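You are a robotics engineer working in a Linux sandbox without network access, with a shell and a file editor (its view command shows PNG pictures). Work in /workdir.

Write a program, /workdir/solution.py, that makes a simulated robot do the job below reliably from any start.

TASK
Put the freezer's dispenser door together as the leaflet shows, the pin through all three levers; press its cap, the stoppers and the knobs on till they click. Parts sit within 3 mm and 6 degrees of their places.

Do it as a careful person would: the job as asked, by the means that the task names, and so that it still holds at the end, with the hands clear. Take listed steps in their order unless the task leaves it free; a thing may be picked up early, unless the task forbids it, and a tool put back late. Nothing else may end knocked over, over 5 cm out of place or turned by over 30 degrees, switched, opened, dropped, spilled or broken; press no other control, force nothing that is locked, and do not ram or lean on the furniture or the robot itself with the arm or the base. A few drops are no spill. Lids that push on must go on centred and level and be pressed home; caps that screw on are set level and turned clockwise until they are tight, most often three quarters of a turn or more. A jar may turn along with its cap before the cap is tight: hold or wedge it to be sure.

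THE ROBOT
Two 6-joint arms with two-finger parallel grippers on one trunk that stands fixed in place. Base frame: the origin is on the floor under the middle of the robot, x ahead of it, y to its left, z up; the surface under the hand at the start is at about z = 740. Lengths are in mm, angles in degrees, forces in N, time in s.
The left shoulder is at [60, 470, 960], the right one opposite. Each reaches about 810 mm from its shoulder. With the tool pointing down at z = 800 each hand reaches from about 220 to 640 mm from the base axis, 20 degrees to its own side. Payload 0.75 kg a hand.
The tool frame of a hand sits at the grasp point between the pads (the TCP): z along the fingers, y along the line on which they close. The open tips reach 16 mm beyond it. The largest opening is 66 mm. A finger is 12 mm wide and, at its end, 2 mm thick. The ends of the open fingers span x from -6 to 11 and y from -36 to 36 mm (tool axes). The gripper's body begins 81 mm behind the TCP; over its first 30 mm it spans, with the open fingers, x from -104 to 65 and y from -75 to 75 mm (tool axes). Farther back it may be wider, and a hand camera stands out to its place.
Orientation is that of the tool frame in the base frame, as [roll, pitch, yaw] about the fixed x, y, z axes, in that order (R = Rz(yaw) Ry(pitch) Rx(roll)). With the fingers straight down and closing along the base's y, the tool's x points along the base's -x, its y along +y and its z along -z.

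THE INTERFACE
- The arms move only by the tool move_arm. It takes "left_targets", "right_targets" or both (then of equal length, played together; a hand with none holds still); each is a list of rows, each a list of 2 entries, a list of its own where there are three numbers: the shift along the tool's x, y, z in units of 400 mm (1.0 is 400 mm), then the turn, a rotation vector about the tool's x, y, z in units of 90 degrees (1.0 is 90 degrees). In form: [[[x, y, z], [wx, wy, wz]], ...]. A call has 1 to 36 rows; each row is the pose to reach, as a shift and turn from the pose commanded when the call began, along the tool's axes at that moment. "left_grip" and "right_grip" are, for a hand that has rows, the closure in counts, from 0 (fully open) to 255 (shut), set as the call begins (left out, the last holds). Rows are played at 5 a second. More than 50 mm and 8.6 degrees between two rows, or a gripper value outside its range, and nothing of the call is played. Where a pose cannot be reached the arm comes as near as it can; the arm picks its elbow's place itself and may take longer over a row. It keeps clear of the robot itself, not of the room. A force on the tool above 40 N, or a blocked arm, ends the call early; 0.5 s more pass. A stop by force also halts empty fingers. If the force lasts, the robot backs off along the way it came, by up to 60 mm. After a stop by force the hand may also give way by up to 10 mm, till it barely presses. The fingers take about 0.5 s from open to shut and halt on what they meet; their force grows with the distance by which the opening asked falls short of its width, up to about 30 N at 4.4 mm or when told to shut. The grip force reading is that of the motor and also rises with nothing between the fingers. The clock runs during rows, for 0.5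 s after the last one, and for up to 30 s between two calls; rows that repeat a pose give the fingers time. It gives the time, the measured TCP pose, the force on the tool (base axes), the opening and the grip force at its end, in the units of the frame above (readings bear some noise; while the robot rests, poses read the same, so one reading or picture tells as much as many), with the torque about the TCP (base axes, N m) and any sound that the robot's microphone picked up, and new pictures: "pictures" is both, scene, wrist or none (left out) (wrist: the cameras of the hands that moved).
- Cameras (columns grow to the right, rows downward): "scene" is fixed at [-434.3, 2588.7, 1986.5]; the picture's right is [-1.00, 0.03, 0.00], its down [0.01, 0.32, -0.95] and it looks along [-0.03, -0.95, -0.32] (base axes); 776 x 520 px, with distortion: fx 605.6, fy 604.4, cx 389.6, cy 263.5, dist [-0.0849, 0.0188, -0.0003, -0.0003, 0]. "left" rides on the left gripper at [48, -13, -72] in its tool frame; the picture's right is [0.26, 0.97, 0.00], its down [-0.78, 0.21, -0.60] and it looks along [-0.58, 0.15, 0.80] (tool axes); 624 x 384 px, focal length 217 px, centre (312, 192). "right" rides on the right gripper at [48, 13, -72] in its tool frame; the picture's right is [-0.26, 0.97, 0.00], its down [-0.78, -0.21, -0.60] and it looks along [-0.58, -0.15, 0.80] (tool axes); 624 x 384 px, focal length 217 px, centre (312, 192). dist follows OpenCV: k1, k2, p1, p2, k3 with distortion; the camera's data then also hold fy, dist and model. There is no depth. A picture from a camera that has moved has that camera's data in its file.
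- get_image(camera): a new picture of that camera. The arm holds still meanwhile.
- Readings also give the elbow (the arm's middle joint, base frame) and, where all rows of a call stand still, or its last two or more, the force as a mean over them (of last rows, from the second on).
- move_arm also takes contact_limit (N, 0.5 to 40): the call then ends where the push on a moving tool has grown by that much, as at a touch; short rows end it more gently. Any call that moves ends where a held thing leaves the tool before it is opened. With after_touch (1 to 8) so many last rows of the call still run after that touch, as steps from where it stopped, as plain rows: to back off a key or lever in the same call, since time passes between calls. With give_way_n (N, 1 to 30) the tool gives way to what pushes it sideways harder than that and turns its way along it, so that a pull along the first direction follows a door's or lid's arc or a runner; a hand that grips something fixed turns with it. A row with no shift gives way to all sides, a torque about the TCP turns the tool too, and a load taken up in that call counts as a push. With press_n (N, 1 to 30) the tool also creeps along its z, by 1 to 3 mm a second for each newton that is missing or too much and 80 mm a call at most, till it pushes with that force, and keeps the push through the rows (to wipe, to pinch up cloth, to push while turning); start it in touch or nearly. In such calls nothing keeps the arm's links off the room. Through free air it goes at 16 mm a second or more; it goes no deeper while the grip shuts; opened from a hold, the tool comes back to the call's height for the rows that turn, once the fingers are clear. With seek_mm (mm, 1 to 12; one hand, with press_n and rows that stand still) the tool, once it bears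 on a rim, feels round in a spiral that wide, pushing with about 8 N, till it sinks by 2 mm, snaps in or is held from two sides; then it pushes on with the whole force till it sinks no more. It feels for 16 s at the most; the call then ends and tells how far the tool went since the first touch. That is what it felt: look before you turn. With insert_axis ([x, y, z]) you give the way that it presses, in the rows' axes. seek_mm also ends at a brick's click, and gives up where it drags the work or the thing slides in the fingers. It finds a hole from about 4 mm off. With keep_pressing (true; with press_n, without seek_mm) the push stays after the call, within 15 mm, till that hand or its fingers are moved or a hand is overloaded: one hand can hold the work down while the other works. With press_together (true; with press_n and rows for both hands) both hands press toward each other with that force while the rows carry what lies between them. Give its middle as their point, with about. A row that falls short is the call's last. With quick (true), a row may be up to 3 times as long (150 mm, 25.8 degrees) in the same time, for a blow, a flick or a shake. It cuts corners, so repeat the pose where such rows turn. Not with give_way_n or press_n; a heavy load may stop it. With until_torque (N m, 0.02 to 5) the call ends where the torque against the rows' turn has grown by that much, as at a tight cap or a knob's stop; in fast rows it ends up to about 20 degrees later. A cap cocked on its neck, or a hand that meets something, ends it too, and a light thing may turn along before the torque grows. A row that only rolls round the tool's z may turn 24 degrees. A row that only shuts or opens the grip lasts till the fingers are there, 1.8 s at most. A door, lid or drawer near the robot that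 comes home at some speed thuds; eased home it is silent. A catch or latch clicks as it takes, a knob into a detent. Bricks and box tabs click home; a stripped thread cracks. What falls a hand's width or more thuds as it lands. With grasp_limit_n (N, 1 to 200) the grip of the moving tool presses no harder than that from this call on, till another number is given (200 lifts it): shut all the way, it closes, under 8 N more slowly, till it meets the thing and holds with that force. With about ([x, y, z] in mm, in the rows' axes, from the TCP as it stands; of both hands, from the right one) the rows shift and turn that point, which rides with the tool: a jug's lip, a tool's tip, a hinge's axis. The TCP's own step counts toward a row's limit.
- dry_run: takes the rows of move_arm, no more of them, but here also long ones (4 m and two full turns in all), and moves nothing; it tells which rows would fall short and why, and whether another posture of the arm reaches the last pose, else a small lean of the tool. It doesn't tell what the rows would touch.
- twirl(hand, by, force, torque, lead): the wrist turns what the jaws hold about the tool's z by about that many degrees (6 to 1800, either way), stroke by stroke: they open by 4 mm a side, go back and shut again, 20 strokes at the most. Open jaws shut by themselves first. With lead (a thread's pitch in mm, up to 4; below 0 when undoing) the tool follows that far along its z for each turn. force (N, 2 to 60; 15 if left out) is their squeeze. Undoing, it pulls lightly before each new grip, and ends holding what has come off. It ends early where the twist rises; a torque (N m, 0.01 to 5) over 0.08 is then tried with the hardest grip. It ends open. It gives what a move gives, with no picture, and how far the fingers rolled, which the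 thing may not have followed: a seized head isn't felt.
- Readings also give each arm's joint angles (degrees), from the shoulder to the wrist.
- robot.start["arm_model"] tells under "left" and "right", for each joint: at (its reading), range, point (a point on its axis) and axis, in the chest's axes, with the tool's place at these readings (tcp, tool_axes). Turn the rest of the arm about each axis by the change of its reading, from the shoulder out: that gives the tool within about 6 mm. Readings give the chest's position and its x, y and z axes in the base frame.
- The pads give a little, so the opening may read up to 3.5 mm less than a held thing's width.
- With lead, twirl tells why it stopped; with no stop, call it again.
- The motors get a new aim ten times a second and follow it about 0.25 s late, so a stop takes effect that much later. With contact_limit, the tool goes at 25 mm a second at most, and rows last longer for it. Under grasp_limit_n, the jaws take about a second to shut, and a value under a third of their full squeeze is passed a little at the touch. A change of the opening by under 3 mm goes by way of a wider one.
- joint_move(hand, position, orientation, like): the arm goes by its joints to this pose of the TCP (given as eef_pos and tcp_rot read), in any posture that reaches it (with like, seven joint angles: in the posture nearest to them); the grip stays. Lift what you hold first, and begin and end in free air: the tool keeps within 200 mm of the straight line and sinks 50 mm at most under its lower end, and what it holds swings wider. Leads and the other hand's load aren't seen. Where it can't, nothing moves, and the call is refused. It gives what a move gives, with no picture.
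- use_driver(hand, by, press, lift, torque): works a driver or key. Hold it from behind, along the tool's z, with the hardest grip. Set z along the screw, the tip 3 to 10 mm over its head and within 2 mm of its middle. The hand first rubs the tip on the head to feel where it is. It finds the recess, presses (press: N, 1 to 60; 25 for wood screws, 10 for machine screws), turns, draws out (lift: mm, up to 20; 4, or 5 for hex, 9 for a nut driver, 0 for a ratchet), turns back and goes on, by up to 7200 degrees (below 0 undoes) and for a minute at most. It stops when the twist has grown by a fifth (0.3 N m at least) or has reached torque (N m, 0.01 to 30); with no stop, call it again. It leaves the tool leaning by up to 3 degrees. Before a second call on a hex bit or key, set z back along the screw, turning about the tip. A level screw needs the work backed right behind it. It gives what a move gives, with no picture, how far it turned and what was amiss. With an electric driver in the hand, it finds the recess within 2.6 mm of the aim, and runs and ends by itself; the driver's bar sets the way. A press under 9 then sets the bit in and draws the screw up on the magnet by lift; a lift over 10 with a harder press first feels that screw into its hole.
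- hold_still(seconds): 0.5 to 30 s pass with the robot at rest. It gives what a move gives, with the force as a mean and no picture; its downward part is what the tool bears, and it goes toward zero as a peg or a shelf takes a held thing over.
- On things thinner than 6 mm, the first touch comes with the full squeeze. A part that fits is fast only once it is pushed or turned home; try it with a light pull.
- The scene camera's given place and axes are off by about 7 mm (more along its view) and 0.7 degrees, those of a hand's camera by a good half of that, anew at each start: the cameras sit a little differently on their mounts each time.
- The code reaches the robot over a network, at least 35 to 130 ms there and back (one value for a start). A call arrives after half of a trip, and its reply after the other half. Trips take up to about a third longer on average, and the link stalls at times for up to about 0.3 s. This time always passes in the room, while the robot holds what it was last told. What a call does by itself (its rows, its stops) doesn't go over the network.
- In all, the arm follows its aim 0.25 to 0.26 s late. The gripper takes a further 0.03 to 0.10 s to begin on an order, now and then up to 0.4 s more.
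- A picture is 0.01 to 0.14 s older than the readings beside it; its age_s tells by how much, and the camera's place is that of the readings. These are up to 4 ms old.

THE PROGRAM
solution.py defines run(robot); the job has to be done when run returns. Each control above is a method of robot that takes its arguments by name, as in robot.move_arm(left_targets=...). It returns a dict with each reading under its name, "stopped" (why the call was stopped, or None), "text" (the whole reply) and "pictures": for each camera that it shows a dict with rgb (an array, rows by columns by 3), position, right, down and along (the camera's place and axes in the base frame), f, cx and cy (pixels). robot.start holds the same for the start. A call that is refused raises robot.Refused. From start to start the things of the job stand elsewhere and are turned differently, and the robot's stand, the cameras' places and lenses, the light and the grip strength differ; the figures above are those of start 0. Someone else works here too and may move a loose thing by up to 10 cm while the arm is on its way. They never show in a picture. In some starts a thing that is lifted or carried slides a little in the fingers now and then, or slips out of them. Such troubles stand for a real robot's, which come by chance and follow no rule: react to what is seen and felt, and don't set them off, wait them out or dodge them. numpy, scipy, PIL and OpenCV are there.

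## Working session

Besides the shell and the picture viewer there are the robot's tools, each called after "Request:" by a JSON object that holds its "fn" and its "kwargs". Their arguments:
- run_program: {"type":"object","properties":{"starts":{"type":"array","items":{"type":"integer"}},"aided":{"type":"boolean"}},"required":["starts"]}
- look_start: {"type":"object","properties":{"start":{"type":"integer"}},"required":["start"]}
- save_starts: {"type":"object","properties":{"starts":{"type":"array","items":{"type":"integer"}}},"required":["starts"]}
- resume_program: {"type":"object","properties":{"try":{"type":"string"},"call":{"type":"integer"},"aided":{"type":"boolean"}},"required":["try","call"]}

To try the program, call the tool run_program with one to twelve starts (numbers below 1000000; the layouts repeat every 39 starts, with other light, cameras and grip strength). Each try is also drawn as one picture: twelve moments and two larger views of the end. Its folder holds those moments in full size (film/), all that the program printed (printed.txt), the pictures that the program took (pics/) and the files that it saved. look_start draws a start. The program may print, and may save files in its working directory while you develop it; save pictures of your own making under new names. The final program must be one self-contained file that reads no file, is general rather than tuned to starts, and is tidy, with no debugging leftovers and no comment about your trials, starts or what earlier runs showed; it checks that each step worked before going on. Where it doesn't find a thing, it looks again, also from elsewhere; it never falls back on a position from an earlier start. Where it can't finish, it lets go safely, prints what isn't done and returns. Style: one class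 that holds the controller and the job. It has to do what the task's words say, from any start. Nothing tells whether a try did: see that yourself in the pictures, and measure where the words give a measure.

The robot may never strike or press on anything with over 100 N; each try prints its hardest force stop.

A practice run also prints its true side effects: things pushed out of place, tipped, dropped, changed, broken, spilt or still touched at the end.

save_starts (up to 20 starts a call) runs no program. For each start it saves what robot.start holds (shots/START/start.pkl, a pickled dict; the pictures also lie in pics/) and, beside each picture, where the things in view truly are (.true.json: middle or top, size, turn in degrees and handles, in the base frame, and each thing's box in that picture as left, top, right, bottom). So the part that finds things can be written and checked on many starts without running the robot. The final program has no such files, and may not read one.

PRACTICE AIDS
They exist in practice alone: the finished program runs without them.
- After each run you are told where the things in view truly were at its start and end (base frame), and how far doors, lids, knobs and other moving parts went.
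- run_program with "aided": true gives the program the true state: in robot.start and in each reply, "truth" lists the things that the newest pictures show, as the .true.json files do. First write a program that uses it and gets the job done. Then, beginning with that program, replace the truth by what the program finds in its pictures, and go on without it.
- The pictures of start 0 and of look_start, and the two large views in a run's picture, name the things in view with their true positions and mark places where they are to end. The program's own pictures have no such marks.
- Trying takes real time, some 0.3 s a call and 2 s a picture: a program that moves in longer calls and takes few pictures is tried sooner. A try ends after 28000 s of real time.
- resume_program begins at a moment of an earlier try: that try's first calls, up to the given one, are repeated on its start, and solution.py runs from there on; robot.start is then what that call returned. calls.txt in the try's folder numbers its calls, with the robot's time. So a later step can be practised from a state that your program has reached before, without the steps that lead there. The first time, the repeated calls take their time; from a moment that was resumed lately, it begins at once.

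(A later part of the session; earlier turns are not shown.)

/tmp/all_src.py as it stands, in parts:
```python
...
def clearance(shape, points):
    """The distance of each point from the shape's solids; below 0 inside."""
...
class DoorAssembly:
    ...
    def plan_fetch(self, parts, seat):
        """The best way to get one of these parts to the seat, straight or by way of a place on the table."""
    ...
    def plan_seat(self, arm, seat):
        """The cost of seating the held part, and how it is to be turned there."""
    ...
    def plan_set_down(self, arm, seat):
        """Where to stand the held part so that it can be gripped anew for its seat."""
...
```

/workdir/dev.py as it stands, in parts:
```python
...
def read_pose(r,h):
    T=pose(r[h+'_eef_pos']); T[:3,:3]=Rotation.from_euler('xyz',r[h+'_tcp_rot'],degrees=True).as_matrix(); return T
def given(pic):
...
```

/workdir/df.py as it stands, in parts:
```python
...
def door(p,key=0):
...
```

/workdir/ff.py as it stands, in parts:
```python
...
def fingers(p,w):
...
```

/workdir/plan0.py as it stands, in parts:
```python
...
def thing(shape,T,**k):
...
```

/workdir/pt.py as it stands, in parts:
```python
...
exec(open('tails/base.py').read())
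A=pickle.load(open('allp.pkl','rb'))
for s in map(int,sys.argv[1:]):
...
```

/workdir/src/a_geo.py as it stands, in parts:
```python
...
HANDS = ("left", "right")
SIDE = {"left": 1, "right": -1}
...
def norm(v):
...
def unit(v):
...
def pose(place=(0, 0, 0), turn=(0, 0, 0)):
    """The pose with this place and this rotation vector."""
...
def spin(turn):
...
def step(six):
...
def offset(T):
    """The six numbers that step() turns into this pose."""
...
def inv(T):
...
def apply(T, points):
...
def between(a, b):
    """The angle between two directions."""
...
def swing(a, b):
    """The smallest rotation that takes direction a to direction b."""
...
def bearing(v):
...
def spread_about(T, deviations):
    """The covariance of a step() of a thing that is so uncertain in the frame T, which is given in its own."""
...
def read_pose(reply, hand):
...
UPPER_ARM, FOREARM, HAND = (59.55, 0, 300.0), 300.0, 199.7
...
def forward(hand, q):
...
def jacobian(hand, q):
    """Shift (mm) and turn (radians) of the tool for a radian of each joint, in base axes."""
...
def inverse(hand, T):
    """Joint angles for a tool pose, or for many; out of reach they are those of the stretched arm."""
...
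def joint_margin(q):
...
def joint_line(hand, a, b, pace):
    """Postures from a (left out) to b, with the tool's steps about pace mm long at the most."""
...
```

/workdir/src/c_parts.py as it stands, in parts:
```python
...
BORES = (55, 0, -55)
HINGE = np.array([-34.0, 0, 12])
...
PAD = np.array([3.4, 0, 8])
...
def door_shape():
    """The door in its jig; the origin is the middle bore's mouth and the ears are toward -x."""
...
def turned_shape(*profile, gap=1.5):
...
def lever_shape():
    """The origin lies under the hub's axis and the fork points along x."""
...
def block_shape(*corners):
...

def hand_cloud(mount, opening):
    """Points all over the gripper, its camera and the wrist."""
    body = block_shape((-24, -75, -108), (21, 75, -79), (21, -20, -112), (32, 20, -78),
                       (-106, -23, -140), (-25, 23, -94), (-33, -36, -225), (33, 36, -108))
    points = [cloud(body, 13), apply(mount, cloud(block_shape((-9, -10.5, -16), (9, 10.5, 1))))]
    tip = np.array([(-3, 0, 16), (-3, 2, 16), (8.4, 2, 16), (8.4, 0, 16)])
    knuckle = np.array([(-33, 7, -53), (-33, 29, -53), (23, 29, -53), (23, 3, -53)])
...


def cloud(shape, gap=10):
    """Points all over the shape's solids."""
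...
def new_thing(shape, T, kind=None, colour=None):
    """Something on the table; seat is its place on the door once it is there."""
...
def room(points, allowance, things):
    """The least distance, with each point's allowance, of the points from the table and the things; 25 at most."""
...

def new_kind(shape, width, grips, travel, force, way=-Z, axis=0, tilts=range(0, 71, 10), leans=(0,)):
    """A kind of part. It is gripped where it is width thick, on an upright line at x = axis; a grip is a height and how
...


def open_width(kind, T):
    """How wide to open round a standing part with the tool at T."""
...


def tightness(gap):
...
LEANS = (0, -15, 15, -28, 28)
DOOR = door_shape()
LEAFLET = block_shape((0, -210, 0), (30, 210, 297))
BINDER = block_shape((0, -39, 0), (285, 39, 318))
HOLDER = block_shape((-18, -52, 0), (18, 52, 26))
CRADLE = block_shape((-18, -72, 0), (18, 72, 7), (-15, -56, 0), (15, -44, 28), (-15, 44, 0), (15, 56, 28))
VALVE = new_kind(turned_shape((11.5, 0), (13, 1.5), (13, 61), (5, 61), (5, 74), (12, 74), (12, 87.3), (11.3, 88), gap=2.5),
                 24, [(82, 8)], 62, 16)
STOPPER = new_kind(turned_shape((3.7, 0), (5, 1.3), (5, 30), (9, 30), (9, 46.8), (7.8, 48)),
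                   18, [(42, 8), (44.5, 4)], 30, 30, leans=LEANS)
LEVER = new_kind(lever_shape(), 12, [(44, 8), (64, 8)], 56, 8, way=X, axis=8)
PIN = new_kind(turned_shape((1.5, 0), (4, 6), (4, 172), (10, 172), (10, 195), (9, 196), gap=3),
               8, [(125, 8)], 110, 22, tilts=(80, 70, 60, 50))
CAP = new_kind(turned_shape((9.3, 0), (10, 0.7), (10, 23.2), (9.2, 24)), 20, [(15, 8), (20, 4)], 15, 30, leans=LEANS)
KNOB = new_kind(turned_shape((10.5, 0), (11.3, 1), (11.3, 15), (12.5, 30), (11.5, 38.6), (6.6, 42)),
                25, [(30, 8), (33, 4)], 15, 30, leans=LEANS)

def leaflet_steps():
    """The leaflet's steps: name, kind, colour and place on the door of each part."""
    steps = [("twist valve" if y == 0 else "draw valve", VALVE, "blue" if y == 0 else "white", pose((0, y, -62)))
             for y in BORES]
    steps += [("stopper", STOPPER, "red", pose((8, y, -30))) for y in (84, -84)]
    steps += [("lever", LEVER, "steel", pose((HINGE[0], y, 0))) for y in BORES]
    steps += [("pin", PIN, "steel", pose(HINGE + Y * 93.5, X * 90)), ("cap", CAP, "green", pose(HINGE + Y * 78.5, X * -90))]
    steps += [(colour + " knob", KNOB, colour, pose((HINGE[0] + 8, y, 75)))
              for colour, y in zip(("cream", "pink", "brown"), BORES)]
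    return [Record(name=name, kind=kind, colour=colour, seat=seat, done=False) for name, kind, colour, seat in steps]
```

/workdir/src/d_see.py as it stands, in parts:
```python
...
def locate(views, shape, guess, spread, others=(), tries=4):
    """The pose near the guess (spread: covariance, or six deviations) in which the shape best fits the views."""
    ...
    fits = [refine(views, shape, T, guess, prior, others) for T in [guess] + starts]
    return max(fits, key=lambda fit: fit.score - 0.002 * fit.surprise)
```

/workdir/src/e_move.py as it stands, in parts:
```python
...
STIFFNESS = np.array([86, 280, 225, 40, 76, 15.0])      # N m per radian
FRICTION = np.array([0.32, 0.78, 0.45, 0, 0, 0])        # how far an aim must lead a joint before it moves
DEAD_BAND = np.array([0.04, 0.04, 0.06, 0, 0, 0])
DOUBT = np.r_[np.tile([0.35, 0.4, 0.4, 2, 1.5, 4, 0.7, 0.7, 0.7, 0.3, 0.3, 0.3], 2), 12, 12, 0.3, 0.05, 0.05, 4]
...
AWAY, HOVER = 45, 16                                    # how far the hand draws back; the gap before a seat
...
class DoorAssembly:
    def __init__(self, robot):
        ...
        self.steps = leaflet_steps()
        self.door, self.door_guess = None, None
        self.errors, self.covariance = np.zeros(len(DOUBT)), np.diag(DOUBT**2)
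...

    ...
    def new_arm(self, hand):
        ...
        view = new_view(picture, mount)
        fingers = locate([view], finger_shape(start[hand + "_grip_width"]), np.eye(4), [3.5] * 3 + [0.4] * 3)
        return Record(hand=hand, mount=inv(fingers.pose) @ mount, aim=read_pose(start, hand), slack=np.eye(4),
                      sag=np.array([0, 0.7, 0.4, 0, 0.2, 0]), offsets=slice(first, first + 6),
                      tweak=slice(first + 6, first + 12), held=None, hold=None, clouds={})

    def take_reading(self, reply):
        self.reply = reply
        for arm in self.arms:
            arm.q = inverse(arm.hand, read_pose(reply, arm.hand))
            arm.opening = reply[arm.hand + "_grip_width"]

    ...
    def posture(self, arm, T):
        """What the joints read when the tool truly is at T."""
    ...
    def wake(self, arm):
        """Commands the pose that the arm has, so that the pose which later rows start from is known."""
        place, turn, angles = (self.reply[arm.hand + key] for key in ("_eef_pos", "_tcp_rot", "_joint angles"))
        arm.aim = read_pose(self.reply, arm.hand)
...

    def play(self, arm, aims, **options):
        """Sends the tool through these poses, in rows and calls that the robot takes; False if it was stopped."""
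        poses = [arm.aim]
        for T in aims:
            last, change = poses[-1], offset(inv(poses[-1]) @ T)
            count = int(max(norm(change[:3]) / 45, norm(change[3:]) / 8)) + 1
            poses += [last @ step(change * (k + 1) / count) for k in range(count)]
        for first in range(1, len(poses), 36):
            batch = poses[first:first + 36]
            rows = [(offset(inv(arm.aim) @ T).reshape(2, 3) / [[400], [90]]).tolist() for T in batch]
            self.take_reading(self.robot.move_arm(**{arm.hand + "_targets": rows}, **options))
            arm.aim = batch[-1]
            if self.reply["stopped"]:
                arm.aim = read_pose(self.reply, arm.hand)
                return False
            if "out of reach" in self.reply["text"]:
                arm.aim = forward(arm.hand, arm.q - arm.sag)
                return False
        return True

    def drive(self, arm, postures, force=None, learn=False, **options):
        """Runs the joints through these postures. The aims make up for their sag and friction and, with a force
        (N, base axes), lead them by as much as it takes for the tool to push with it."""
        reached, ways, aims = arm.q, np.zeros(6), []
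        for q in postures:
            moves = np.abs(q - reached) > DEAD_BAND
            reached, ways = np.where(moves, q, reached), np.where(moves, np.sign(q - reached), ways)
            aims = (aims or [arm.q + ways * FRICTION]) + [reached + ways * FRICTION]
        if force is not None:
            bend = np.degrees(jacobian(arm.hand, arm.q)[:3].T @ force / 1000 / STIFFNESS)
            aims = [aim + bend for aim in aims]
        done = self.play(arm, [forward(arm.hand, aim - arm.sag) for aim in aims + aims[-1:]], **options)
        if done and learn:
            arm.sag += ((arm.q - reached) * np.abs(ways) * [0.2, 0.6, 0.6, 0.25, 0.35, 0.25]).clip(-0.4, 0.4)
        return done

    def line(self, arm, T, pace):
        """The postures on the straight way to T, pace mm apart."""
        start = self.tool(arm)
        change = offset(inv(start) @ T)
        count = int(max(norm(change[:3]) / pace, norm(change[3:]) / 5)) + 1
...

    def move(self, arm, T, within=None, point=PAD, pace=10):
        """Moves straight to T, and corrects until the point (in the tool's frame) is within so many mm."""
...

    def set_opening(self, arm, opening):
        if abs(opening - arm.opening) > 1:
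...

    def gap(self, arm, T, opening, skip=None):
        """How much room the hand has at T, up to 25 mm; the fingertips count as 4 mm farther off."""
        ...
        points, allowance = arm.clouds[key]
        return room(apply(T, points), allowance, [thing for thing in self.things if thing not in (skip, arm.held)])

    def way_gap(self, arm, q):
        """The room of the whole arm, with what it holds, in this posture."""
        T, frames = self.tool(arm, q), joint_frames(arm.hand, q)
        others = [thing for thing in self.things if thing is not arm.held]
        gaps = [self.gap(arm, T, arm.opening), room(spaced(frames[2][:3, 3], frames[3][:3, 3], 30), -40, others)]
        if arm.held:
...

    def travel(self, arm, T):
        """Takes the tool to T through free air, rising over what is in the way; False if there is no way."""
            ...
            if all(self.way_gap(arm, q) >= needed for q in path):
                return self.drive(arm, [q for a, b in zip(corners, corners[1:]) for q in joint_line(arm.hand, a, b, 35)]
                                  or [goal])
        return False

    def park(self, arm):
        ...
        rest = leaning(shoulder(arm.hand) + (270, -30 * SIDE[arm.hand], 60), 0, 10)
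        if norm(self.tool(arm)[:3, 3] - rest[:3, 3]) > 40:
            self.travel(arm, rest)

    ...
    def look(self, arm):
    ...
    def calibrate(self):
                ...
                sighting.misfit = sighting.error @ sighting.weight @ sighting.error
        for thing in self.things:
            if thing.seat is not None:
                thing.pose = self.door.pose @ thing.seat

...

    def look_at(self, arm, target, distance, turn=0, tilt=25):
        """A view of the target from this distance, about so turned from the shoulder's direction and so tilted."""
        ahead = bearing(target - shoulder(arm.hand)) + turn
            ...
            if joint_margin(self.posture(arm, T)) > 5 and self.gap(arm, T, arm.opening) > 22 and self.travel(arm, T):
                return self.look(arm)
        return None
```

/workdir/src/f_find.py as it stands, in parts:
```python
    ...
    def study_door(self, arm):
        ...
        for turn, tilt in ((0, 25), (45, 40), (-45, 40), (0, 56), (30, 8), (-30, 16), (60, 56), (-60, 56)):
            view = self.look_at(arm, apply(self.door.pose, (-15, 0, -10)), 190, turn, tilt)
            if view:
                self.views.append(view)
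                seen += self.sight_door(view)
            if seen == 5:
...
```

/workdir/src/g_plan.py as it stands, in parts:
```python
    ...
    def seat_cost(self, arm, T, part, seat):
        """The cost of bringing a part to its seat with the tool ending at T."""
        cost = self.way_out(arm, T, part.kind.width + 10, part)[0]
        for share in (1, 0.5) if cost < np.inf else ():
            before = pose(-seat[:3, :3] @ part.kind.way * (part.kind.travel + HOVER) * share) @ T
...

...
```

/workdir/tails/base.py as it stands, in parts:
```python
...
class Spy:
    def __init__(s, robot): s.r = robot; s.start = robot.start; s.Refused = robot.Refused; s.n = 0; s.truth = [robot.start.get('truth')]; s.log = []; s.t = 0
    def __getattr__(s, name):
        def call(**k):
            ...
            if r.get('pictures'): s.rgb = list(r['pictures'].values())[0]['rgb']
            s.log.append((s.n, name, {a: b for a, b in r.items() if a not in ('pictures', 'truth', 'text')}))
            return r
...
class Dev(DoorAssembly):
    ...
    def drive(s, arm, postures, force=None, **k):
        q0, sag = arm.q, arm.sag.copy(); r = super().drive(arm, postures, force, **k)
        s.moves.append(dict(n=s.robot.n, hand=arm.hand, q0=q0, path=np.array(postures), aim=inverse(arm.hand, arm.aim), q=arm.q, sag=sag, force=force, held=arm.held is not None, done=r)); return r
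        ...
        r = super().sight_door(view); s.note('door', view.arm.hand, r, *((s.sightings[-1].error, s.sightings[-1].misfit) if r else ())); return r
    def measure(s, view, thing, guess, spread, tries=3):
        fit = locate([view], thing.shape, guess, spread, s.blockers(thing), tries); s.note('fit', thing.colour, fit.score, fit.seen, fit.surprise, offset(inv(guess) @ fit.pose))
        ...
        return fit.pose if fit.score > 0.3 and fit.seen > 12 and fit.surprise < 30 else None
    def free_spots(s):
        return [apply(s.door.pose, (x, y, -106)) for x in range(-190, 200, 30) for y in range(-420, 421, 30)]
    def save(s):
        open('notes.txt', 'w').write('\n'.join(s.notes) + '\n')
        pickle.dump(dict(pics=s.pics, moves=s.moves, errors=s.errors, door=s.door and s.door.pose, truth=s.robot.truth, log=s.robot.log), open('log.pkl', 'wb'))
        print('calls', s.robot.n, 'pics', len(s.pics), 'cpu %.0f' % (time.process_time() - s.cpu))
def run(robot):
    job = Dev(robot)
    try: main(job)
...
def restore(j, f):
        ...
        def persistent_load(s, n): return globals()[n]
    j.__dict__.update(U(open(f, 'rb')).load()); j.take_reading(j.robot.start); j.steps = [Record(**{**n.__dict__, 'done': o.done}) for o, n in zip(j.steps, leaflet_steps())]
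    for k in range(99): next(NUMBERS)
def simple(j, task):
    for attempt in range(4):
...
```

```bash
cd /workdir && python - <<'E'
s=open('src/c_parts.py').read()
a=s.index('def hand_cloud'); b=s.index('    tip = np.array([(-3')
s=s[:a]+'''def hand_cloud(mount, opening):
    """Points all over the gripper, its camera and the wrist."""
    points = [cloud(GRIPPER, 13), apply(mount, cloud(block_shape((-9, -10.5, -16), (9, 10.5, 1))))]
'''+s[b:]
a=s.index('def new_kind'); b=s.index('def open_width')
s=s[:a]+'''def new_kind(shape, width, grips, travel, force, way=-Z, axis=0, tilts=range(0, 71, 10), leans=(0,), short=0, hands=HANDS):
    """A kind of part. It is gripped where it is width thick, on an upright line at x = axis; a grip is a height and how
    near to the fingertips it lies. One of these hands pushes it by travel along way, after it first meets its place, with
    this force at the most, and lets go of it so much short of its seat. The nose goes first, the crown last."""
    headings = np.array([spin(Z * angle) for angle in range(0, 360, 8)])
    grasps, holds, costs = [], [], []
    for grip, tilt, lean, heading in itertools.product(grips, tilts, leans, headings if axis else [np.eye(4)]):
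        centre, tool = pose((axis, 0, grip[0])) @ heading, spin(Y * (180 - tilt)) @ pose((-PAD[0], 0, grip[1] - 16))
        grasps.append(centre @ spin(X * lean) @ tool)
        holds.append(centre @ tool)
        costs.append(((tilt - tilts[1]) / 22)**2 + abs(lean) / 2.5 + 4 * grips.index(grip))
    points = cloud(shape)
    nose, crown = (points[np.isclose(points @ way, end(points @ way))].mean(0) for end in (np.max, np.min))
    return Record(shape=shape, cloud=points, width=width, travel=travel, force=force, way=way, short=short, hands=hands,
                  costs=np.array(costs), grasps=np.array(grasps), holds=np.array(holds),
                  turns=headings[:1] if axis else headings, nose=nose, crown=pose(crown) @ swing(Z, -way))


'''+s[b:]
s=s.replace('''DOOR = door_shape()
''','''DOOR = door_shape()
GRIPPER = block_shape((-24, -75, -108), (21, 75, -79), (21, -20, -112), (32, 20, -78),
                      (-106, -23, -140), (-25, 23, -94), (-33, -36, -225), (33, 36, -108))
WHOLE_HAND = block_shape((-33, -75, -225), (62, 75, -45), (-106, -23, -140), (-33, 23, -94), (-20, -30, -45), (20, 30, 10))
PRESSES = np.array([spin(Z * turn) @ spin(Y * (180 - tilt)) @ pose((-8 if tilt else -PAD[0], 0, -16))
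                    for turn in range(0, 360, 15) for tilt in range(0, 61, 12)])
''')
s=s.replace("LEVER = new_kind(lever_shape(), 12, [(44, 8), (64, 8)], 56, 8, way=X, axis=8)","LEVER = new_kind(lever_shape(), 12, [(42, 8), (64, 8)], 56, 4, way=X, axis=8, short=1.8)")
s=s.replace("8, [(125, 8)], 110, 22, tilts=(80, 70, 60, 50))",'8, [(125, 10), (125, 4)], 104, 20, tilts=(80, 70, 60, 50), short=68, hands=("right",))')
s=s.replace("CAP = new_kind(turned_shape((9.3, 0), (10, 0.7), (10, 23.2), (9.2, 24)), 20, [(15, 8), (20, 4)], 15, 30, leans=LEANS)",
 'CAP = new_kind(turned_shape((9.3, 0), (10, 0.7), (10, 23.2), (9.2, 24)),\n               20, [(15, 8), (20, 4)], 15, 20, leans=LEANS, hands=("left",))')
s=s.replace("24, [(82, 8)], 62, 16)","24, [(82, 8)], 62, 12)").replace("30, 30, leans","30, 28, leans").replace("15, 30, leans","15, 28, leans")
a=s.index('def leaflet_steps')
s=s[:a]+'''def leaflet_steps():
    """The leaflet's steps, each with its part's place on the door and, if it sits on another part, that one's step."""
    def new_step(name, kind, colour, seat, base=None):
        return Record(name=name, kind=kind, colour=colour, seat=seat, base=base, part=None, clicked=False, done=False)

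    places = list(zip(("left", "middle", "right"), BORES))
    valves = [new_step(where + " valve", VALVE, "white" if y else "blue", pose((0, y, -62))) for where, y in places]
    stoppers = [new_step(side + " stopper", STOPPER, "red", pose((8, 84 * SIDE[side], -30))) for side in HANDS]
    levers = [new_step(where + " lever", LEVER, "steel", pose((HINGE[0], y, 0))) for where, y in places]
    pin = new_step("pin", PIN, "steel", pose(HINGE + Y * 93.5, X * 90))
    cap = new_step("cap", CAP, "green", pose(HINGE + Y * 78.5, X * -90), pin)
    knobs = [new_step(colour + " knob", KNOB, colour, lever.seat @ pose((8, 0, 75)), lever)
             for colour, lever in zip(("cream", "pink", "brown"), levers)]
    return valves + stoppers + levers + [pin, cap] + knobs
'''
open('src/c_parts.py','w').write(s)

s=open('src/a_geo.py').read()
s+='''

def lag_terms(q, ways):
    """A joint rests off its aim by a weighted sum of these: sag, and friction against its way; both grow with the reach."""
    upper, fore = np.radians([q[1], q[1] + q[2]])
    reach = (3 * (UPPER_ARM[0] * np.cos(upper) + UPPER_ARM[2] * np.sin(upper)) + 2 * FOREARM * np.sin(fore)) / 1000
    return np.column_stack([np.ones(6), np.full(6, reach), -ways, -ways * reach])
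'''
open('src/a_geo.py','w').write(s)

s=open('src/e_move.py').read()
s=s.replace('''FRICTION = np.array([0.32, 0.78, 0.45, 0, 0, 0])        # how far an aim must lead a joint before it moves
''','''LAG = np.array([(0, 0, 0.33, 0), (-0.1, 1.15, 0.26, 0.47), (0.5, 0, 0.42, 0), (0, 0, 0, 0), (0.1, 0, 0, 0), (0, 0, 0, 0)])
LAG_DOUBT = np.array([(0.1, 0, 0.1, 0), (0.5, 0.5, 0.15, 0.15), (0.4, 0, 0.15, 0)] + [(0.15, 0, 0, 0)] * 3)
''')
s=s.replace('''                      sag=np.array([0, 0.7, 0.4, 0, 0.2, 0]), offsets=slice(first, first + 6),
                      tweak=slice(first + 6, first + 12), held=None, hold=None, clouds={})''','''                      lag=LAG.copy(), lag_spread=LAG_DOUBT[:, :, None]**2 * np.eye(4), offsets=slice(first, first + 6),
                      tweak=slice(first + 6, first + 12), held=None, hold=None, clouds={})''')
a=s.index('    def play('); b=s.index('    def line(')
s=s[:a]+'''    def play(self, arm, aims, **options):
        """Sends the tool through these poses, in rows and calls that the robot takes; False if it was stopped."""
        poses = [arm.aim]
        for T in aims:
            last, change = poses[-1], offset(inv(poses[-1]) @ T)
            count = int(max(norm(change[:3]) / 45, norm(change[3:]) / 8)) + 1
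            poses += [last @ step(change * (k + 1) / count) for k in range(count)]
        for first in range(1, len(poses), 36):
            batch = poses[first:first + 36]
            rows = [(offset(inv(arm.aim) @ T).reshape(2, 3) / [[400], [90]]).tolist() for T in batch]
            self.take_reading(self.robot.move_arm(**{arm.hand + "_targets": rows}, **options))
            self.clicks += "click" in self.reply["text"]
            short = self.reply["stopped"] or "out of reach" in self.reply["text"]
            arm.aim = read_pose(self.reply, arm.hand) if short else batch[-1]
            self.check_grips()
            if short:
                return False
        return True

    def check_grips(self):
        for arm in self.arms:
            if arm.held and arm.opening < 0.4 * arm.held.kind.width:
                self.things.remove(arm.held)
                arm.held = None
                raise RuntimeError("the part slipped out of the fingers")

    def drive(self, arm, postures, force=None, learn=False, **options):
        """Runs the joints through these postures. The aims make up for their sag and friction and, with a force
        (N, base axes), lead them by as much as it takes for the tool to push with it."""
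        reached, ways, stops = arm.q, np.zeros(6), []
        for q in postures:
            moves = np.abs(q - reached) > DEAD_BAND
            reached, ways = np.where(moves, q, reached), np.where(moves, np.sign(q - reached), ways)
            stops = (stops or [(arm.q, ways)]) + [(reached, ways)]
        bend = 0 if force is None else np.degrees(jacobian(arm.hand, arm.q)[:3].T @ force / 1000 / STIFFNESS)
        aims = [forward(arm.hand, q + bend - (arm.lag * lag_terms(q, ways)).sum(1)) for q, ways in stops]
        arm.lag_spread[:, 0, 0] += LAG_DOUBT[:, 0]**2 * min(0.4, 0.004 + np.abs(reached - arm.q).max() / 100)
        done = self.play(arm, aims + aims[-1:], **options)
        if done and learn:
            self.learn_lag(arm, lag_terms(reached, ways), arm.q - reached, ways != 0)
        return done

    def learn_lag(self, arm, terms, misses, moved):
        """A Kalman filter's update of each moved joint's sag and friction."""
        for k in np.flatnonzero(moved):
            shared = arm.lag_spread[k] @ terms[k]
            gain = shared / (shared @ terms[k] + (0.14 if k == 1 else 0.24)**2)
            arm.lag[k] += gain * misses[k].clip(-0.8, 0.8)
            arm.lag_spread[k] -= np.outer(gain, shared)

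'''+s[b:]
a=s.index('    def move('); b=s.index('    def set_opening(')
s=s[:a]+'''    def move(self, arm, T, within=np.inf, point=PAD, way=np.zeros(3)):
        """Moves straight to T, and corrects until the point (in the tool's frame) is within so many mm; along the way,
        if one is given, it may be three times as far off."""
        for attempt in range(8):
            if not self.drive(arm, self.line(arm, T, 10), learn=True):
                raise RuntimeError("the arm was held up")
            miss = apply(self.tool(arm), point) - apply(T, point)
            if norm(miss - way * (miss @ way) * 2 / 3) < within + 0.08 * attempt:
                return

'''+s[b:]
s=s.replace('''    def gap(self, arm, T''','''    def obstacles(self, arm, skip=None):
        """What the arm has to keep clear of. An idle hand makes room, one that holds a part doesn't."""
        other = self.other(arm)
        hands = [new_thing(WHOLE_HAND, self.tool(other))] if other.held else []
        return [thing for thing in self.things if thing not in (skip, arm.held)] + hands

    def gap(self, arm, T''')
s=s.replace("[thing for thing in self.things if thing not in (skip, arm.held)])","self.obstacles(arm, skip))")
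s=s.replace("others = [thing for thing in self.things if thing is not arm.held]\n        gaps","others = self.obstacles(arm)\n        gaps")
s=s.replace('''                return self.drive(arm, [q for a, b in zip(corners, corners[1:]) for q in joint_line(arm.hand, a, b, 35)]
                                  or [goal])
        return False''','''                path = [q for a, b in zip(corners, corners[1:]) for q in joint_line(arm.hand, a, b, 35)]
                if not self.drive(arm, path or [goal]):
                    raise RuntimeError("the arm was stopped on its way")
                return True
        return False''')
s=s.replace('''        if norm(self.tool(arm)[:3, 3] - rest[:3, 3]) > 40:
            self.travel(arm, rest)''','''        if norm(self.tool(arm)[:3, 3] - rest[:3, 3]) > 40 and not arm.held:
            self.travel(arm, rest)''')
s=s.replace("self.door, self.door_guess = None, None","self.door, self.door_guess, self.clicks = None, None, 0")
s=s.replace('''        for thing in self.things:
            if thing.seat is not None:''','''        for thing in self.things:
            if thing.seat is not None:''')
open('src/e_move.py','w').write(s)

s=open('src/d_see.py').read()
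s=s.replace("fit.score - 0.002 * fit.surprise","fit.score - 0.003 * fit.surprise")
open('src/d_see.py','w').write(s)

s=open('src/g_plan.py').read()
s=s.replace('''        cost = self.way_out(arm, T, part.kind.width + 10, part)[0]
''','''        cost = self.way_out(arm, T, part.kind.width + 10, part)[0] if arm.hand in part.kind.hands else np.inf
''')
s=s.replace('''        for arm in self.arms:
            picks =''','''        for arm in [arm for arm in self.arms if seat is None or arm.hand in kind.hands]:
            picks =''')
s+='''
    def plan_press(self, arms, part, depth):
        """The best arm and tool pose for pushing a part on by so much with the shut fingertips."""
        way, plans = part.pose[:3, :3] @ part.kind.way, []
        poses = part.pose @ part.kind.crown @ PRESSES
        for arm in arms:
            def cost_of(T):
                ends = pose(-way * HOVER) @ T, pose(way * depth) @ T
                return (between(T[:3, 2], way) / 30)**2 + max(
                    self.strain(arm, end) + tightness(self.gap(arm, end, 0, part)) for end in ends)
            cost, k = self.cheapest(arm, poses, cost_of)
            if k is not None:
                plans.append((cost, arm, poses[k]))
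        if not plans:
            raise RuntimeError("there is no room to press the part")
        return min(plans, key=lambda plan: plan[0])[1:]
'''
open('src/g_plan.py','w').write(s)
E
cat > src/h_skill.py <<'E'

    # ------------------------------------------------------------ handling parts

    def measure(self, views, thing, guess, spread, tries=3):
        """The thing's pose as the views show it, or None if it isn't there."""
        fit = locate(views, thing.shape, guess, spread, self.blockers(thing), tries)
        return fit.pose if fit.score > 0.3 and fit.seen > 12 and fit.surprise < 30 else None

    def measure_hold(self, arm, views, doubt=1):
        """Measures how the part lies in the fingers, where it may also have slid down or twisted; gives how far
        its nose is from where it was thought to be."""
        tool, kind = self.tool(arm), arm.held.kind
        guess, grip = tool @ arm.hold, inv(arm.hold) @ pose(PAD)
        slide = np.r_[grip[:3, :3] @ (tool[2, :3] * (4.5, 0, 4.5)), 0, 0, 0]
        spread = (spread_about(grip, np.array([0.8, 0.3, 0.8, 0.6, 1.2, 0.8]) * doubt) + np.outer(slide, slide)
                  + spread_about(pose(grip[:3, 3]), (0, 0, 0, 0, 0, 5 if kind is LEVER else 0)))
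        found = self.measure(views, arm.held, guess, spread, 4)
        if found is None:
            return np.inf
        arm.hold = inv(tool) @ found
        return norm(apply(found, kind.nose) - apply(guess, kind.nose))

    def measure_seated(self, views, part):
        """Measures where a part sits on the door; False if it doesn't show there."""
        found = self.measure(views, part, part.pose, np.r_[0.7 + 2.5 * np.abs(part.kind.way), 1.2, 1.2, 1.2])
        if found is not None:
            part.pose, part.seat = found, inv(self.door.pose) @ found
        return found is not None

    def seat_of(self, task):
        """Where a step's part belongs, on the door and on the part that it sits on."""
        seat = self.door.pose @ task.seat
        if task.base and task.base.part:
            seat[:3, 3] = (task.base.part.pose @ inv(task.base.seat) @ task.seat)[:3, 3]
        return seat

    def aim_of(self, task):
        """Where the hand lets go of a step's part."""
        return self.seat_of(task) @ pose(Z * task.kind.short)

    def pick(self, plan):
        """Takes a fresh look at the part, grips it and lifts it."""
        arm, part = plan.arm, plan.part
        self.park(self.other(arm))
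        opening = open_width(part.kind, part.pose @ plan.grasp)
        away = self.way_out(arm, part.pose @ plan.grasp, opening, part)[1]
        self.set_opening(arm, opening)
        if not self.travel(arm, pose(away) @ part.pose @ plan.grasp):
            raise RuntimeError("there is no way to the part")
        spread = spread_about(inv(part.pose) @ pose(apply(part.pose, part.middle)), (4, 4, 1.2, 0.4, 0.4, 3))
        found = self.measure([self.look(arm)], part, part.pose, spread)
        if found is None:
            raise RuntimeError("the part isn't where it was")
        if len(part.kind.turns) > 1:
            found = pose(apply(found, part.middle)) @ swing(part.pose[:3, 2], found[:3, 2]) @ pose(
                -apply(part.pose, part.middle)) @ part.pose
        part.pose, T = found, found @ plan.grasp
        self.move(arm, pose(away * 0.55) @ T, 2, way=unit(away))
        self.move(arm, T, 1.2)
        self.set_opening(arm, 0)
        if abs(arm.opening + 1.5 - part.kind.width) > 5:
            self.set_opening(arm, opening)
            self.move(arm, pose(away) @ T)
            raise RuntimeError("the fingers missed the part")
        arm.held, arm.hold = part, inv(self.tool(arm)) @ T @ plan.hold
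        self.drive(arm, [self.posture(arm, pose(Z * 10 + away * share) @ T) for share in np.linspace(0, 1, 5)])
        self.measure_hold(arm, [self.look(arm)], 2 + abs(T[2, 1]) * 20)
        return arm

    def push(self, arm, goal, way, most, stride, rise=4):
        """Goes along the way to the goal, pushing harder, up to most N, where it is held up; a click ends it too.
        Gives how far it is from the goal then."""
        force, clicks, missing = 0, self.clicks, (goal - self.tool(arm))[:3, 3] @ way
        while missing > 0.4 and force <= most and self.clicks == clicks:
            lead = min(missing, stride if force == 0 else 3)
            done = self.drive(arm, self.line(arm, pose(way * (lead - missing)) @ goal, 3), way * force)
            before, missing = missing, (goal - self.tool(arm))[:3, 3] @ way
            self.note('push', force, missing, self.reply[arm.hand + '_ft_force'], (self.tool(arm) - goal)[:3, 3])
            if not done:
                break
            if before - missing < 0.4 * lead:
                force += rise
            elif before - missing > lead + 1:
                force = max(0, force - rise / 2)
        return missing

    def let_go(self, arm):
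        """Takes the load off, opens the fingers and draws the hand back."""
        part, opening = arm.held, arm.held.kind.width + 10
        self.drive(arm, [arm.q])
        T = self.tool(arm)
        part.pose = T @ arm.hold
        away = self.way_out(arm, T, opening, part)[1]
        arm.held = None
        self.set_opening(arm, opening)
        self.move(arm, pose(-T[:3, 2] * AWAY if away is None else away) @ T)

    def set_down(self, arm, place):
        """Stands the held part on the table."""
        if place is None or not self.travel(arm, pose(Z * 25) @ place @ inv(arm.hold)):
            raise RuntimeError("there is no room to set the part down")
        self.measure_hold(arm, [self.look(arm)])
        T = place @ inv(arm.hold)
        self.move(arm, pose(Z * 5) @ T, 2)
        self.push(arm, pose(-Z * 6) @ T, -Z, 0, 3)
        self.let_go(arm)

    def press(self, arms, part, depth):
        """Sets the shut fingertips of one of these arms before a part that is to be pushed on by so much."""
        arm, T = self.plan_press(arms, part, depth)
        way = part.pose[:3, :3] @ part.kind.way
        self.park(self.other(arm))
        self.set_opening(arm, 0)
        if not self.travel(arm, pose(-way * HOVER) @ T):
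            raise RuntimeError("there is no way to the part")
        self.move(arm, pose(-way * 5) @ T, 1.2, Z * 16, way)
        return arm, pose(way * depth) @ T, way

    def back_off(self, arm, way):
        self.drive(arm, [arm.q])
        self.move(arm, pose(-way * HOVER) @ self.tool(arm))

    def press_home(self, task):
        """Pushes a part that is in its place the rest of its way, with the fingertips."""
        part, clicks = task.part, self.clicks
        depth = offset(inv(part.pose) @ self.seat_of(task))[:3] @ part.kind.way
        arm, goal, way = self.press([arm for arm in self.arms if arm.hand in part.kind.hands], part, depth)
        self.push(arm, pose(way * 4) @ goal, way, part.kind.force, 10, 5)
        task.clicked |= self.clicks > clicks
        part.pose = self.seat_of(task)
        part.seat = inv(self.door.pose) @ part.pose
        self.back_off(arm, way)
        return arm

    def brace_pin(self, pin):
        """Holds the pin's head against the door with the right hand's fingertips."""
        arm, goal, way = self.press([self.right], pin, 0)
        self.push(arm, pose(way * 6) @ goal, way, CAP.force + 4, 4, 8)

    def sight(self, arm, task, witness, doubt=1):
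        """Looks at the door, the seat and the held part, also with the other hand as a witness; gives by how much
        the part had shifted in the fingers."""
        views = [self.look(arm) for arm in [arm] + [self.other(arm)] * witness]
        for view in views:
            self.sight_door(view)
        if task.base:
            self.measure_seated(views, task.base.part)
        return self.measure_hold(arm, views, doubt)

    def insert(self, arm, task, turn, wary):
        """Brings the held part before its seat, lines it up by sight and pushes it in. When wary, the other hand's
        camera looks on."""
        part, kind, other = arm.held, arm.held.kind, self.other(arm)
        way = self.seat_of(task)[:3, :3] @ kind.way

        def before(distance):
            return pose(-way * distance) @ self.aim_of(task) @ turn @ inv(arm.hold)

        self.park(other)
        if not self.travel(arm, before(kind.travel + HOVER)):
            raise RuntimeError("there is no way to the seat")
        mouth = apply(before(kind.travel) @ arm.hold, kind.nose)
        witness = (wary or kind is PIN) and kind is not CAP and self.face(other, mouth, 200, 25 * SIDE[other.hand], 48)
        if kind is CAP:
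            self.brace_pin(task.base.part)
        doubt = 2.5 if wary or kind is PIN else 1
        self.sight(arm, task, witness, doubt)
        for _ in range(4):
            self.move(arm, before(kind.travel + 4), 0.9, apply(arm.hold, kind.nose), way)
            if self.sight(arm, task, witness, doubt) < 1.5:
                break
        nose = apply(arm.hold, kind.nose)
        miss = apply(self.tool(arm), nose) - apply(before(0), nose)
        if norm(np.cross(miss, way)) > 0.9:
            self.move(arm, before(kind.travel + 4), 0.7, nose, way)
        self.note('lined', apply(self.tool(arm), nose) - apply(before(kind.travel), nose))
        clicks, entered = self.clicks, self.push(arm, before(kind.travel - 7), way, 4, 4) < 2.5
        if entered:
            if witness:
                self.park(other)
            entered = self.push(arm, before(0.5), way, min(kind.force, 16), 10) < 6
        if entered and kind is LEVER:
            entered = self.sight(arm, task, False) < np.inf and norm(
                apply(self.tool(arm) @ arm.hold, kind.nose) - apply(self.aim_of(task), kind.nose)) < 3.5
        if not entered:
            self.drive(arm, [arm.q])
            self.move(arm, pose(way * ((before(kind.travel + HOVER) - self.tool(arm))[:3, 3] @ way)) @ self.tool(arm))
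        elif not kind.short and self.clicks == clicks:
            self.push(arm, before(-4), way, kind.force, 3, 7)
        if kind is CAP:
            self.back_off(other, -way)
        if entered:
            task.clicked = self.clicks > clicks
            self.let_go(arm)
            task.part, part.pose = part, self.aim_of(task) if kind is PIN else self.seat_of(task)
            part.seat = inv(self.door.pose) @ part.pose
        return entered

    def inspect(self, arm, task):
        """How far a step's part is from its seat, in its own axes; None if it doesn't show there from anywhere."""
        crown = (task.part.pose @ task.kind.crown)[:3, 3]
        for turn in (None, 0, 40, -40):
            if turn is None or self.face(arm, crown - Z * 15, 170, turn, 40):
                view = self.look(arm)
                self.sight_door(view)
                if task.base:
                    self.measure_seated([view], task.base.part)
                if self.measure_seated([view], task.part):
                    return offset(inv(self.seat_of(task)) @ task.part.pose)
        return None
E
python - <<'E'
s=open('/workdir/src/e_move.py').read()
s=s.replace('''    def look_at(self, arm, target, distance, turn=0, tilt=25):
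        """A view of the target from this distance, about so turned from the shoulder's direction and so tilted."""''','''    def face(self, arm, target, distance, turn=0, tilt=25):
        """Points the camera at the target from this distance, about so turned from the shoulder's direction and so
        tilted; False if there is no room."""''')
s=s.replace('''                return self.look(arm)
        return None''','''                return True
        return False''')
open('/workdir/src/e_move.py','w').write(s)
s=open('/workdir/src/f_find.py').read()
s=s.replace('''            view = self.look_at(arm, apply(self.door.pose, (-15, 0, -10)), 190, turn, tilt)
            if view:
                self.views.append(view)
                seen += self.sight_door(view)''','''            if self.face(arm, apply(self.door.pose, (-15, 0, -10)), 190, turn, tilt):
                self.views.append(self.look(arm))
                seen += self.sight_door(self.views[-1])''')
open('/workdir/src/f_find.py','w').write(s)
E
```

```text
(no output)
```

```bash
cd /workdir && wc -l src/*.py && grep -n "def " src/e_move.py src/h_skill.py src/g_plan.py src/f_find.py | cut -c1-120 && cat build.py && python -c "
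from dev import *
for k in (VALVE,STOPPER,LEVER,PIN,CAP,KNOB): print(k.nose,k.crown[:3,3],k.crown[:3,2])"
```

```text
  160 src/a_geo.py
  114 src/b_shape.py
  204 src/c_parts.py
  148 src/d_see.py
  251 src/e_move.py
   23 src/f_find.py
  132 src/g_plan.py
  210 src/h_skill.py
 1242 total
src/e_move.py:17:    def __init__(self, robot):
src/e_move.py:28:    def new_arm(self, hand):
src/e_move.py:39:    def take_reading(self, reply):
src/e_move.py:45:    def tool(self, arm, q=None):
src/e_move.py:50:    def posture(self, arm, T):
src/e_move.py:54:    def wake(self, arm):
src/e_move.py:60:    def play(self, arm, aims, **options):
src/e_move.py:79:    def check_grips(self):
src/e_move.py:86:    def drive(self, arm, postures, force=None, learn=False, **options):
src/e_move.py:102:    def learn_lag(self, arm, terms, misses, moved):
src/e_move.py:110:    def line(self, arm, T, pace):
src/e_move.py:117:    def move(self, arm, T, within=np.inf, point=PAD, way=np.zeros(3)):
src/e_move.py:127:    def set_opening(self, arm, opening):
src/e_move.py:131:    def obstacles(self, arm, skip=None):
src/e_move.py:137:    def gap(self, arm, T, opening, skip=None):
src/e_move.py:146:    def way_gap(self, arm, q):
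src/e_move.py:155:    def travel(self, arm, T):
src/e_move.py:170:    def park(self, arm):
src/e_move.py:176:    def other(self, arm):
src/e_move.py:181:    def look(self, arm):
src/e_move.py:187:    def blockers(self, but):
src/e_move.py:192:    def door_error(self, arm, q, seen):
src/e_move.py:203:    def calibrate(self):
src/e_move.py:221:    def sight_door(self, view):
src/e_move.py:240:    def face(self, arm, target, distance, turn=0, tilt=25):
src/h_skill.py:4:    def measure(self, views, thing, guess, spread, tries=3):
src/h_skill.py:9:    def measure_hold(self, arm, views, doubt=1):
src/h_skill.py:23:    def measure_seated(self, views, part):
src/h_skill.py:30:    def seat_of(self, task):
src/h_skill.py:37:    def aim_of(self, task):
src/h_skill.py:41:    def pick(self, plan):
src/h_skill.py:70:    def push(self, arm, goal, way, most, stride, rise=4):
src/h_skill.py:87:    def let_go(self, arm):
src/h_skill.py:98:    def set_down(self, arm, place):
src/h_skill.py:108:    def press(self, arms, part, depth):
src/h_skill.py:119:    def back_off(self, arm, way):
src/h_skill.py:123:    def press_home(self, task):
src/h_skill.py:135:    def brace_pin(self, pin):
src/h_skill.py:140:    def sight(self, arm, task, witness, doubt=1):
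src/h_skill.py:150:    def insert(self, arm, task, turn, wary):
src/h_skill.py:156:        def before(distance):
src/h_skill.py:199:    def inspect(self, arm, task):
src/g_plan.py:4:    def strain(self, arm, poses):
src/g_plan.py:10:    def way_out(self, arm, T, opening, part):
src/g_plan.py:23:    def pick_cost(self, arm, T, part):
src/g_plan.py:26:    def seat_cost(self, arm, T, part, seat):
src/g_plan.py:34:    def cheapest(self, arm, poses, cost_of, budget=np.inf):
src/g_plan.py:45:    def plan_grasp(self, part, place, seat, budget=np.inf):
src/g_plan.py:66:    def plan_fetch(self, parts, seat):
src/g_plan.py:76:    def plan_seat(self, arm, seat):
src/g_plan.py:82:    def plan_set_down(self, arm, seat):
src/g_plan.py:112:    def seat_costs(self, arm, part, seat):
src/g_plan.py:118:    def plan_press(self, arms, part, depth):
src/g_plan.py:123:            def cost_of(T):
src/f_find.py:4:    def survey(self, arm, stations):
src/f_find.py:13:    def study_door(self, arm):
import sys,glob
s=''.join(open(f).read() for f in sorted(glob.glob('/workdir/src/[a-y]_*.py')))
s+=''.join(open(f).read() for f in (['/workdir/tails/base.py','/workdir/tails/'+sys.argv[1]+'.py'] if len(sys.argv)>1 else ['/workdir/src/z_run.py']))
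compile(s,'solution.py','exec'); open('/workdir/solution.py','w').write(s); print(s.count('\n'),'lines')
[-0.    0.   -0.36] [-0.   -0.   88.36] [0. 0. 1.]
[-0.   -0.   -0.36] [-0.   -0.   48.36] [0. 0. 1.]
[40.  0.  4.] [-12.  -0.  12.] [-1.  0.  0.]
[-0.   -0.   -0.36] [ -0.    -0.   196.36] [0. 0. 1.]
[-0.   -0.   -0.36] [-0.    0.   24.36] [0. 0. 1.]
[-0.   -0.   -0.36] [-0.   -0.   42.36] [0. 0. 1.]
```

```bash
cd /workdir && cat > src/i_job.py <<'E'

    # ------------------------------------------------------------ the job

    def holder(self):
        return next((arm for arm in self.arms if arm.held), None)

    def loose(self, task):
        return [part for part in self.things if part.kind is task.kind and part.colour == task.colour and part.seat is None]

    def fetch(self, task):
        """Gets a part for the step into a hand that can seat it, if need be by way of a place on the table."""
        for patience in (14, 20, 30, 40):
            arm = self.holder()
            if arm is None:
                plan = self.plan_fetch(self.loose(task), self.aim_of(task))
                if plan is None:
                    raise RuntimeError("no hand can get at the part" if self.loose(task) else "the part isn't to be seen")
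                arm = self.pick(plan)
            cost, turn = self.plan_seat(arm, self.aim_of(task))
            if cost < patience:
                return arm, turn
            self.set_down(arm, self.plan_set_down(arm, self.aim_of(task)))
        raise RuntimeError("the part can't be gripped in a way that fits its seat")

    def put_in(self, task):
        """Puts a part into its place; gives the arm that did it."""
        for attempt in range(4):
            arm, turn = self.fetch(task)
            if self.insert(arm, task, turn, attempt > 0):
                return arm
        raise RuntimeError("the part doesn't go in")

    def do_step(self, task):
        """Puts the step's part in, looks whether it is home and presses it till it is."""
        arm = self.put_in(task) if task.part is None else self.arms[task.seat[1, 3] < 0]
        if task.kind is PIN:
            arm = self.press_home(task)
        for _ in range(3):
            error = self.inspect(arm, task)
            self.note('RESULT', task.name, error, task.clicked)
            if error is None:
                self.things.remove(task.part)
                task.part = None
                raise RuntimeError("the part isn't in its place")
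            task.done = error[:3] @ task.kind.way > -1.8
            if task.done:
                return
            arm = self.press_home(task)
        raise RuntimeError("the part doesn't go home")

    def recover(self):
        """After a mishap: draws the hands back, and looks over the table anew unless a part is still held."""
        for arm in self.arms:
            self.drive(arm, [arm.q])
            if self.way_gap(arm, arm.q) < 15 and not arm.held:
                self.drive(arm, self.line(arm, self.tool(arm) @ pose(-Z * 30), 10))
        if not self.holder():
            self.look_over_table()

    def assemble(self, task):
        for attempt in range(6):
            try:
                if attempt:
                    self.recover()
                return self.do_step(task)
            except RuntimeError as mishap:
                print(f"{task.name}: {mishap}")
E
python - <<'E'
s=open('/workdir/tails/base.py').read()
s=s.replace("            s.log.append((s.n, name,","""            for l in r.get('text', '').split('\\n'):
                if name != 'get_image' and l.strip() and not l.startswith(('left_', 'right_', 'time', 'chest')): s.texts.append('[%d] TEXT %s' % (s.n, l[:200]))
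            s.log.append((s.n, name,""").replace("s.log = []; s.t = 0","s.log = []; s.t = 0; s.texts = []")
s=s.replace("q0, sag = arm.q, arm.sag.copy()","q0, sag = arm.q, arm.lag.copy()")
a=s.index('    def measure(s,'); b=s.index('    def free_spots')
s=s[:a]+'''    def measure(s, views, thing, guess, spread, tries=3):
        fit = locate(views, thing.shape, guess, spread, s.blockers(thing), tries); s.note('fit', thing.colour, fit.score, fit.seen, fit.surprise, offset(inv(guess) @ fit.pose))
        for view in views: [p for p in s.pics if p['n'] == view.n][0].setdefault('fits', []).append((thing.shape, inv(view.camera) @ fit.pose))
        return fit.pose if fit.score > 0.3 and fit.seen > 12 and fit.surprise < 30 else None
    def pick(s, plan):
        G = plan.part.pose @ plan.grasp; s.note('PLAN', plan.part.colour, plan.arm.hand, plan.cost, plan.part.pose[:2, 3], 'tilt', between(G[:3, 2], -Z), 'head', bearing(-G[:3, 0] + G[:3, 2])); return super().pick(plan)
    def set_down(s, arm, place):
        s.note('RELAY', None if place is None else place[:3, 3]); return super().set_down(arm, place)
    def recover(s):
        s.note('RECOVER'); return super().recover()
'''+s[b:]
s=s.replace("open('notes.txt', 'w').write('\\n'.join(s.notes) + '\\n')","open('notes.txt', 'w').write('\\n'.join(s.notes) + '\\n'); open('texts.txt', 'w').write('\\n'.join(s.robot.texts) + '\\n')")
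a=s.index('def simple'); s=s[:a]
s=s.replace("; j.steps = [Record(**{**n.__dict__, 'done': o.done}) for o, n in zip(j.steps, leaflet_steps())]","")
s+='''def steps(j, last=99):
    for k, task in enumerate(j.steps[:last]):
        if task.done: continue
        j.assemble(task)
        if not task.done: print('gave up', task.name); break
        checkpoint(j, str(k))
'''
open('/workdir/tails/base.py','w').write(s)
E
cat > tails/t2.py <<'E'
def aided_rescan(j):
    raise KeyError('rescan')
Dev.look_over_table = aided_rescan
def main(j):
    restore(j, '/workdir/runs/016_start0/cp_5_310.pkl')
    for arm in j.arms: arm.lag, arm.lag_spread = LAG.copy(), LAG_DOUBT[:, :, None]**2 * np.eye(4)
    j.steps = leaflet_steps(); j.clicks = 0
    for t in j.steps[:6]: t.done = True; t.part = [p for p in j.things if p.seat is not None and norm((p.seat - t.seat)[:3, 3]) < 1][0]
    steps(j)
E
python build.py t2
```

```text
1417 lines
```

```bash
cd /workdir && cat > fake.py <<'E'
# offline control-flow test with an ideal kinematic robot
from dev import *
exec(open('tails/base.py').read())
A=pickle.load(open('allp.pkl','rb')); LAG*=0; LAG_DOUBT*=0
class Fake:
    Refused=KeyError
    def __init__(s,S): s.start=S; s.T={h:read_pose(S,h) for h in HANDS}; s.w={h:66. for h in HANDS}; s.t=0; s.worst=(99,)
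    def reply(s,**k):
        r=dict(stopped=None,text='',time=s.t,**k)
        for h in HANDS: r.update({h+'_eef_pos':s.T[h][:3,3],h+'_tcp_rot':Rotation.from_matrix(s.T[h][:3,:3]).as_euler('xyz',degrees=True),h+'_grip_width':s.w[h],h+'_ft_force':0,h+'_joint angles':0})
        return r
    def joint_move(s,**k): return s.reply()
    def move_arm(s,**k):
        for h in HANDS:
            if h+'_targets' in k:
                T0=s.T[h]; arm=s.job.arms[HANDS.index(h)]
                for r in k[h+'_targets']:
                    s.T[h]=T0@step((np.array(r)*[[400],[90]]).ravel()); s.t+=.2; m=joint_margin(inverse(h,s.T[h]))
                    if m<s.worst[0]: s.worst=(round(m,1),s.job.robot.n)
                s.t+=.6
            if h+'_grip' in k:
                w=66-k[h+'_grip']*66/255; pad=apply(s.T[h],PAD)[None]
                near=[p for p in s.job.things if p.kind and p.seat is None and clearance(p.shape,apply(inv(p.pose),pad))[0]<0]
                s.w[h]=max(w,near[0].kind.width-1.3) if near and w<1 else w
        return s.reply()
class Off(Dev):
    def look(s,arm): s.robot.n+=1; s.pics.append(0); return Record(arm=arm)
    def sight_door(s,v): return True
    def measure(s,views,thing,guess,spread,tries=3): return guess
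    def look_over_table(s): pass
    def push(s,arm,goal,way,most,stride,rise=4): s.drive(arm,s.line(arm,goal,10)); return 0
    def face(s,*a):
        r=super().face(*a)
        if not r: s.note('NOFACE')
        return r
for st in map(int,sys.argv[1:]):
    S=pickle.load(open(f'shots/{st}/start.pkl','rb')); S['truth']=A[st]; F=Fake(S); j=F.job=Off(F); true_fixtures(j); true_parts(j); j.things.append(new_thing(LEAFLET, pose(j.door.pose[:3, 3] + (175, 0, -106), Y * 27)))
    t0=time.time(); rep=[]
    for task in j.steps:
        n=len(j.notes)
        try: j.do_step(task); bad=''
        except RuntimeError as e:
            bad='!'+str(e); p=(j.holder() and j.holder().held) or task.part or j.loose(task)[0]; task.part=p; p.seat=task.seat; p.pose=j.seat_of(task)
            for arm in j.arms: arm.held=None
        L=[l.split() for l in j.notes[n:]]; rep.append(task.name.split()[-1][0]+'>'.join(l[3][0].upper()+'%.0f'%float(l[4]) for l in L if l[1]=='PLAN')+'?'*sum(l[1]=='NOFACE' for l in L)+bad)
    print(st,*rep,'margin',*F.worst,'%.0fs'%(time.time()-t0),flush=True)
E
OMP_NUM_THREADS=1 python fake.py 0 1 2 3 2>&1 | tail -20
```

```text
  File "/workdir/fake.py", line 41, in <module>
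    try: j.do_step(task); bad=''
         ~~~~~~~~~^^^^^^
  File "/tmp/all_src.py", line 1277, in do_step
    arm = self.put_in(task) if task.part is None else self.arms[task.seat[1, 3] < 0]
          ~~~~~~~~~~~^^^^^^
  File "/tmp/all_src.py", line 1270, in put_in
    arm, turn = self.fetch(task)
                ~~~~~~~~~~^^^^^^
  File "/tmp/all_src.py", line 1259, in fetch
    raise RuntimeError("no hand can get at the part" if self.loose(task) else "the part isn't to be seen")
RuntimeError: the part isn't to be seen

During handling of the above exception, another exception occurred:

Traceback (most recent call last):
  File "/workdir/fake.py", line 43, in <module>
    bad='!'+str(e); p=(j.holder() and j.holder().held) or task.part or j.loose(task)[0]; task.part=p; p.seat=task.seat; p.pose=j.seat_of(task)
                                                                       ~~~~~~~~~~~~~^^^
IndexError: list index out of range
```

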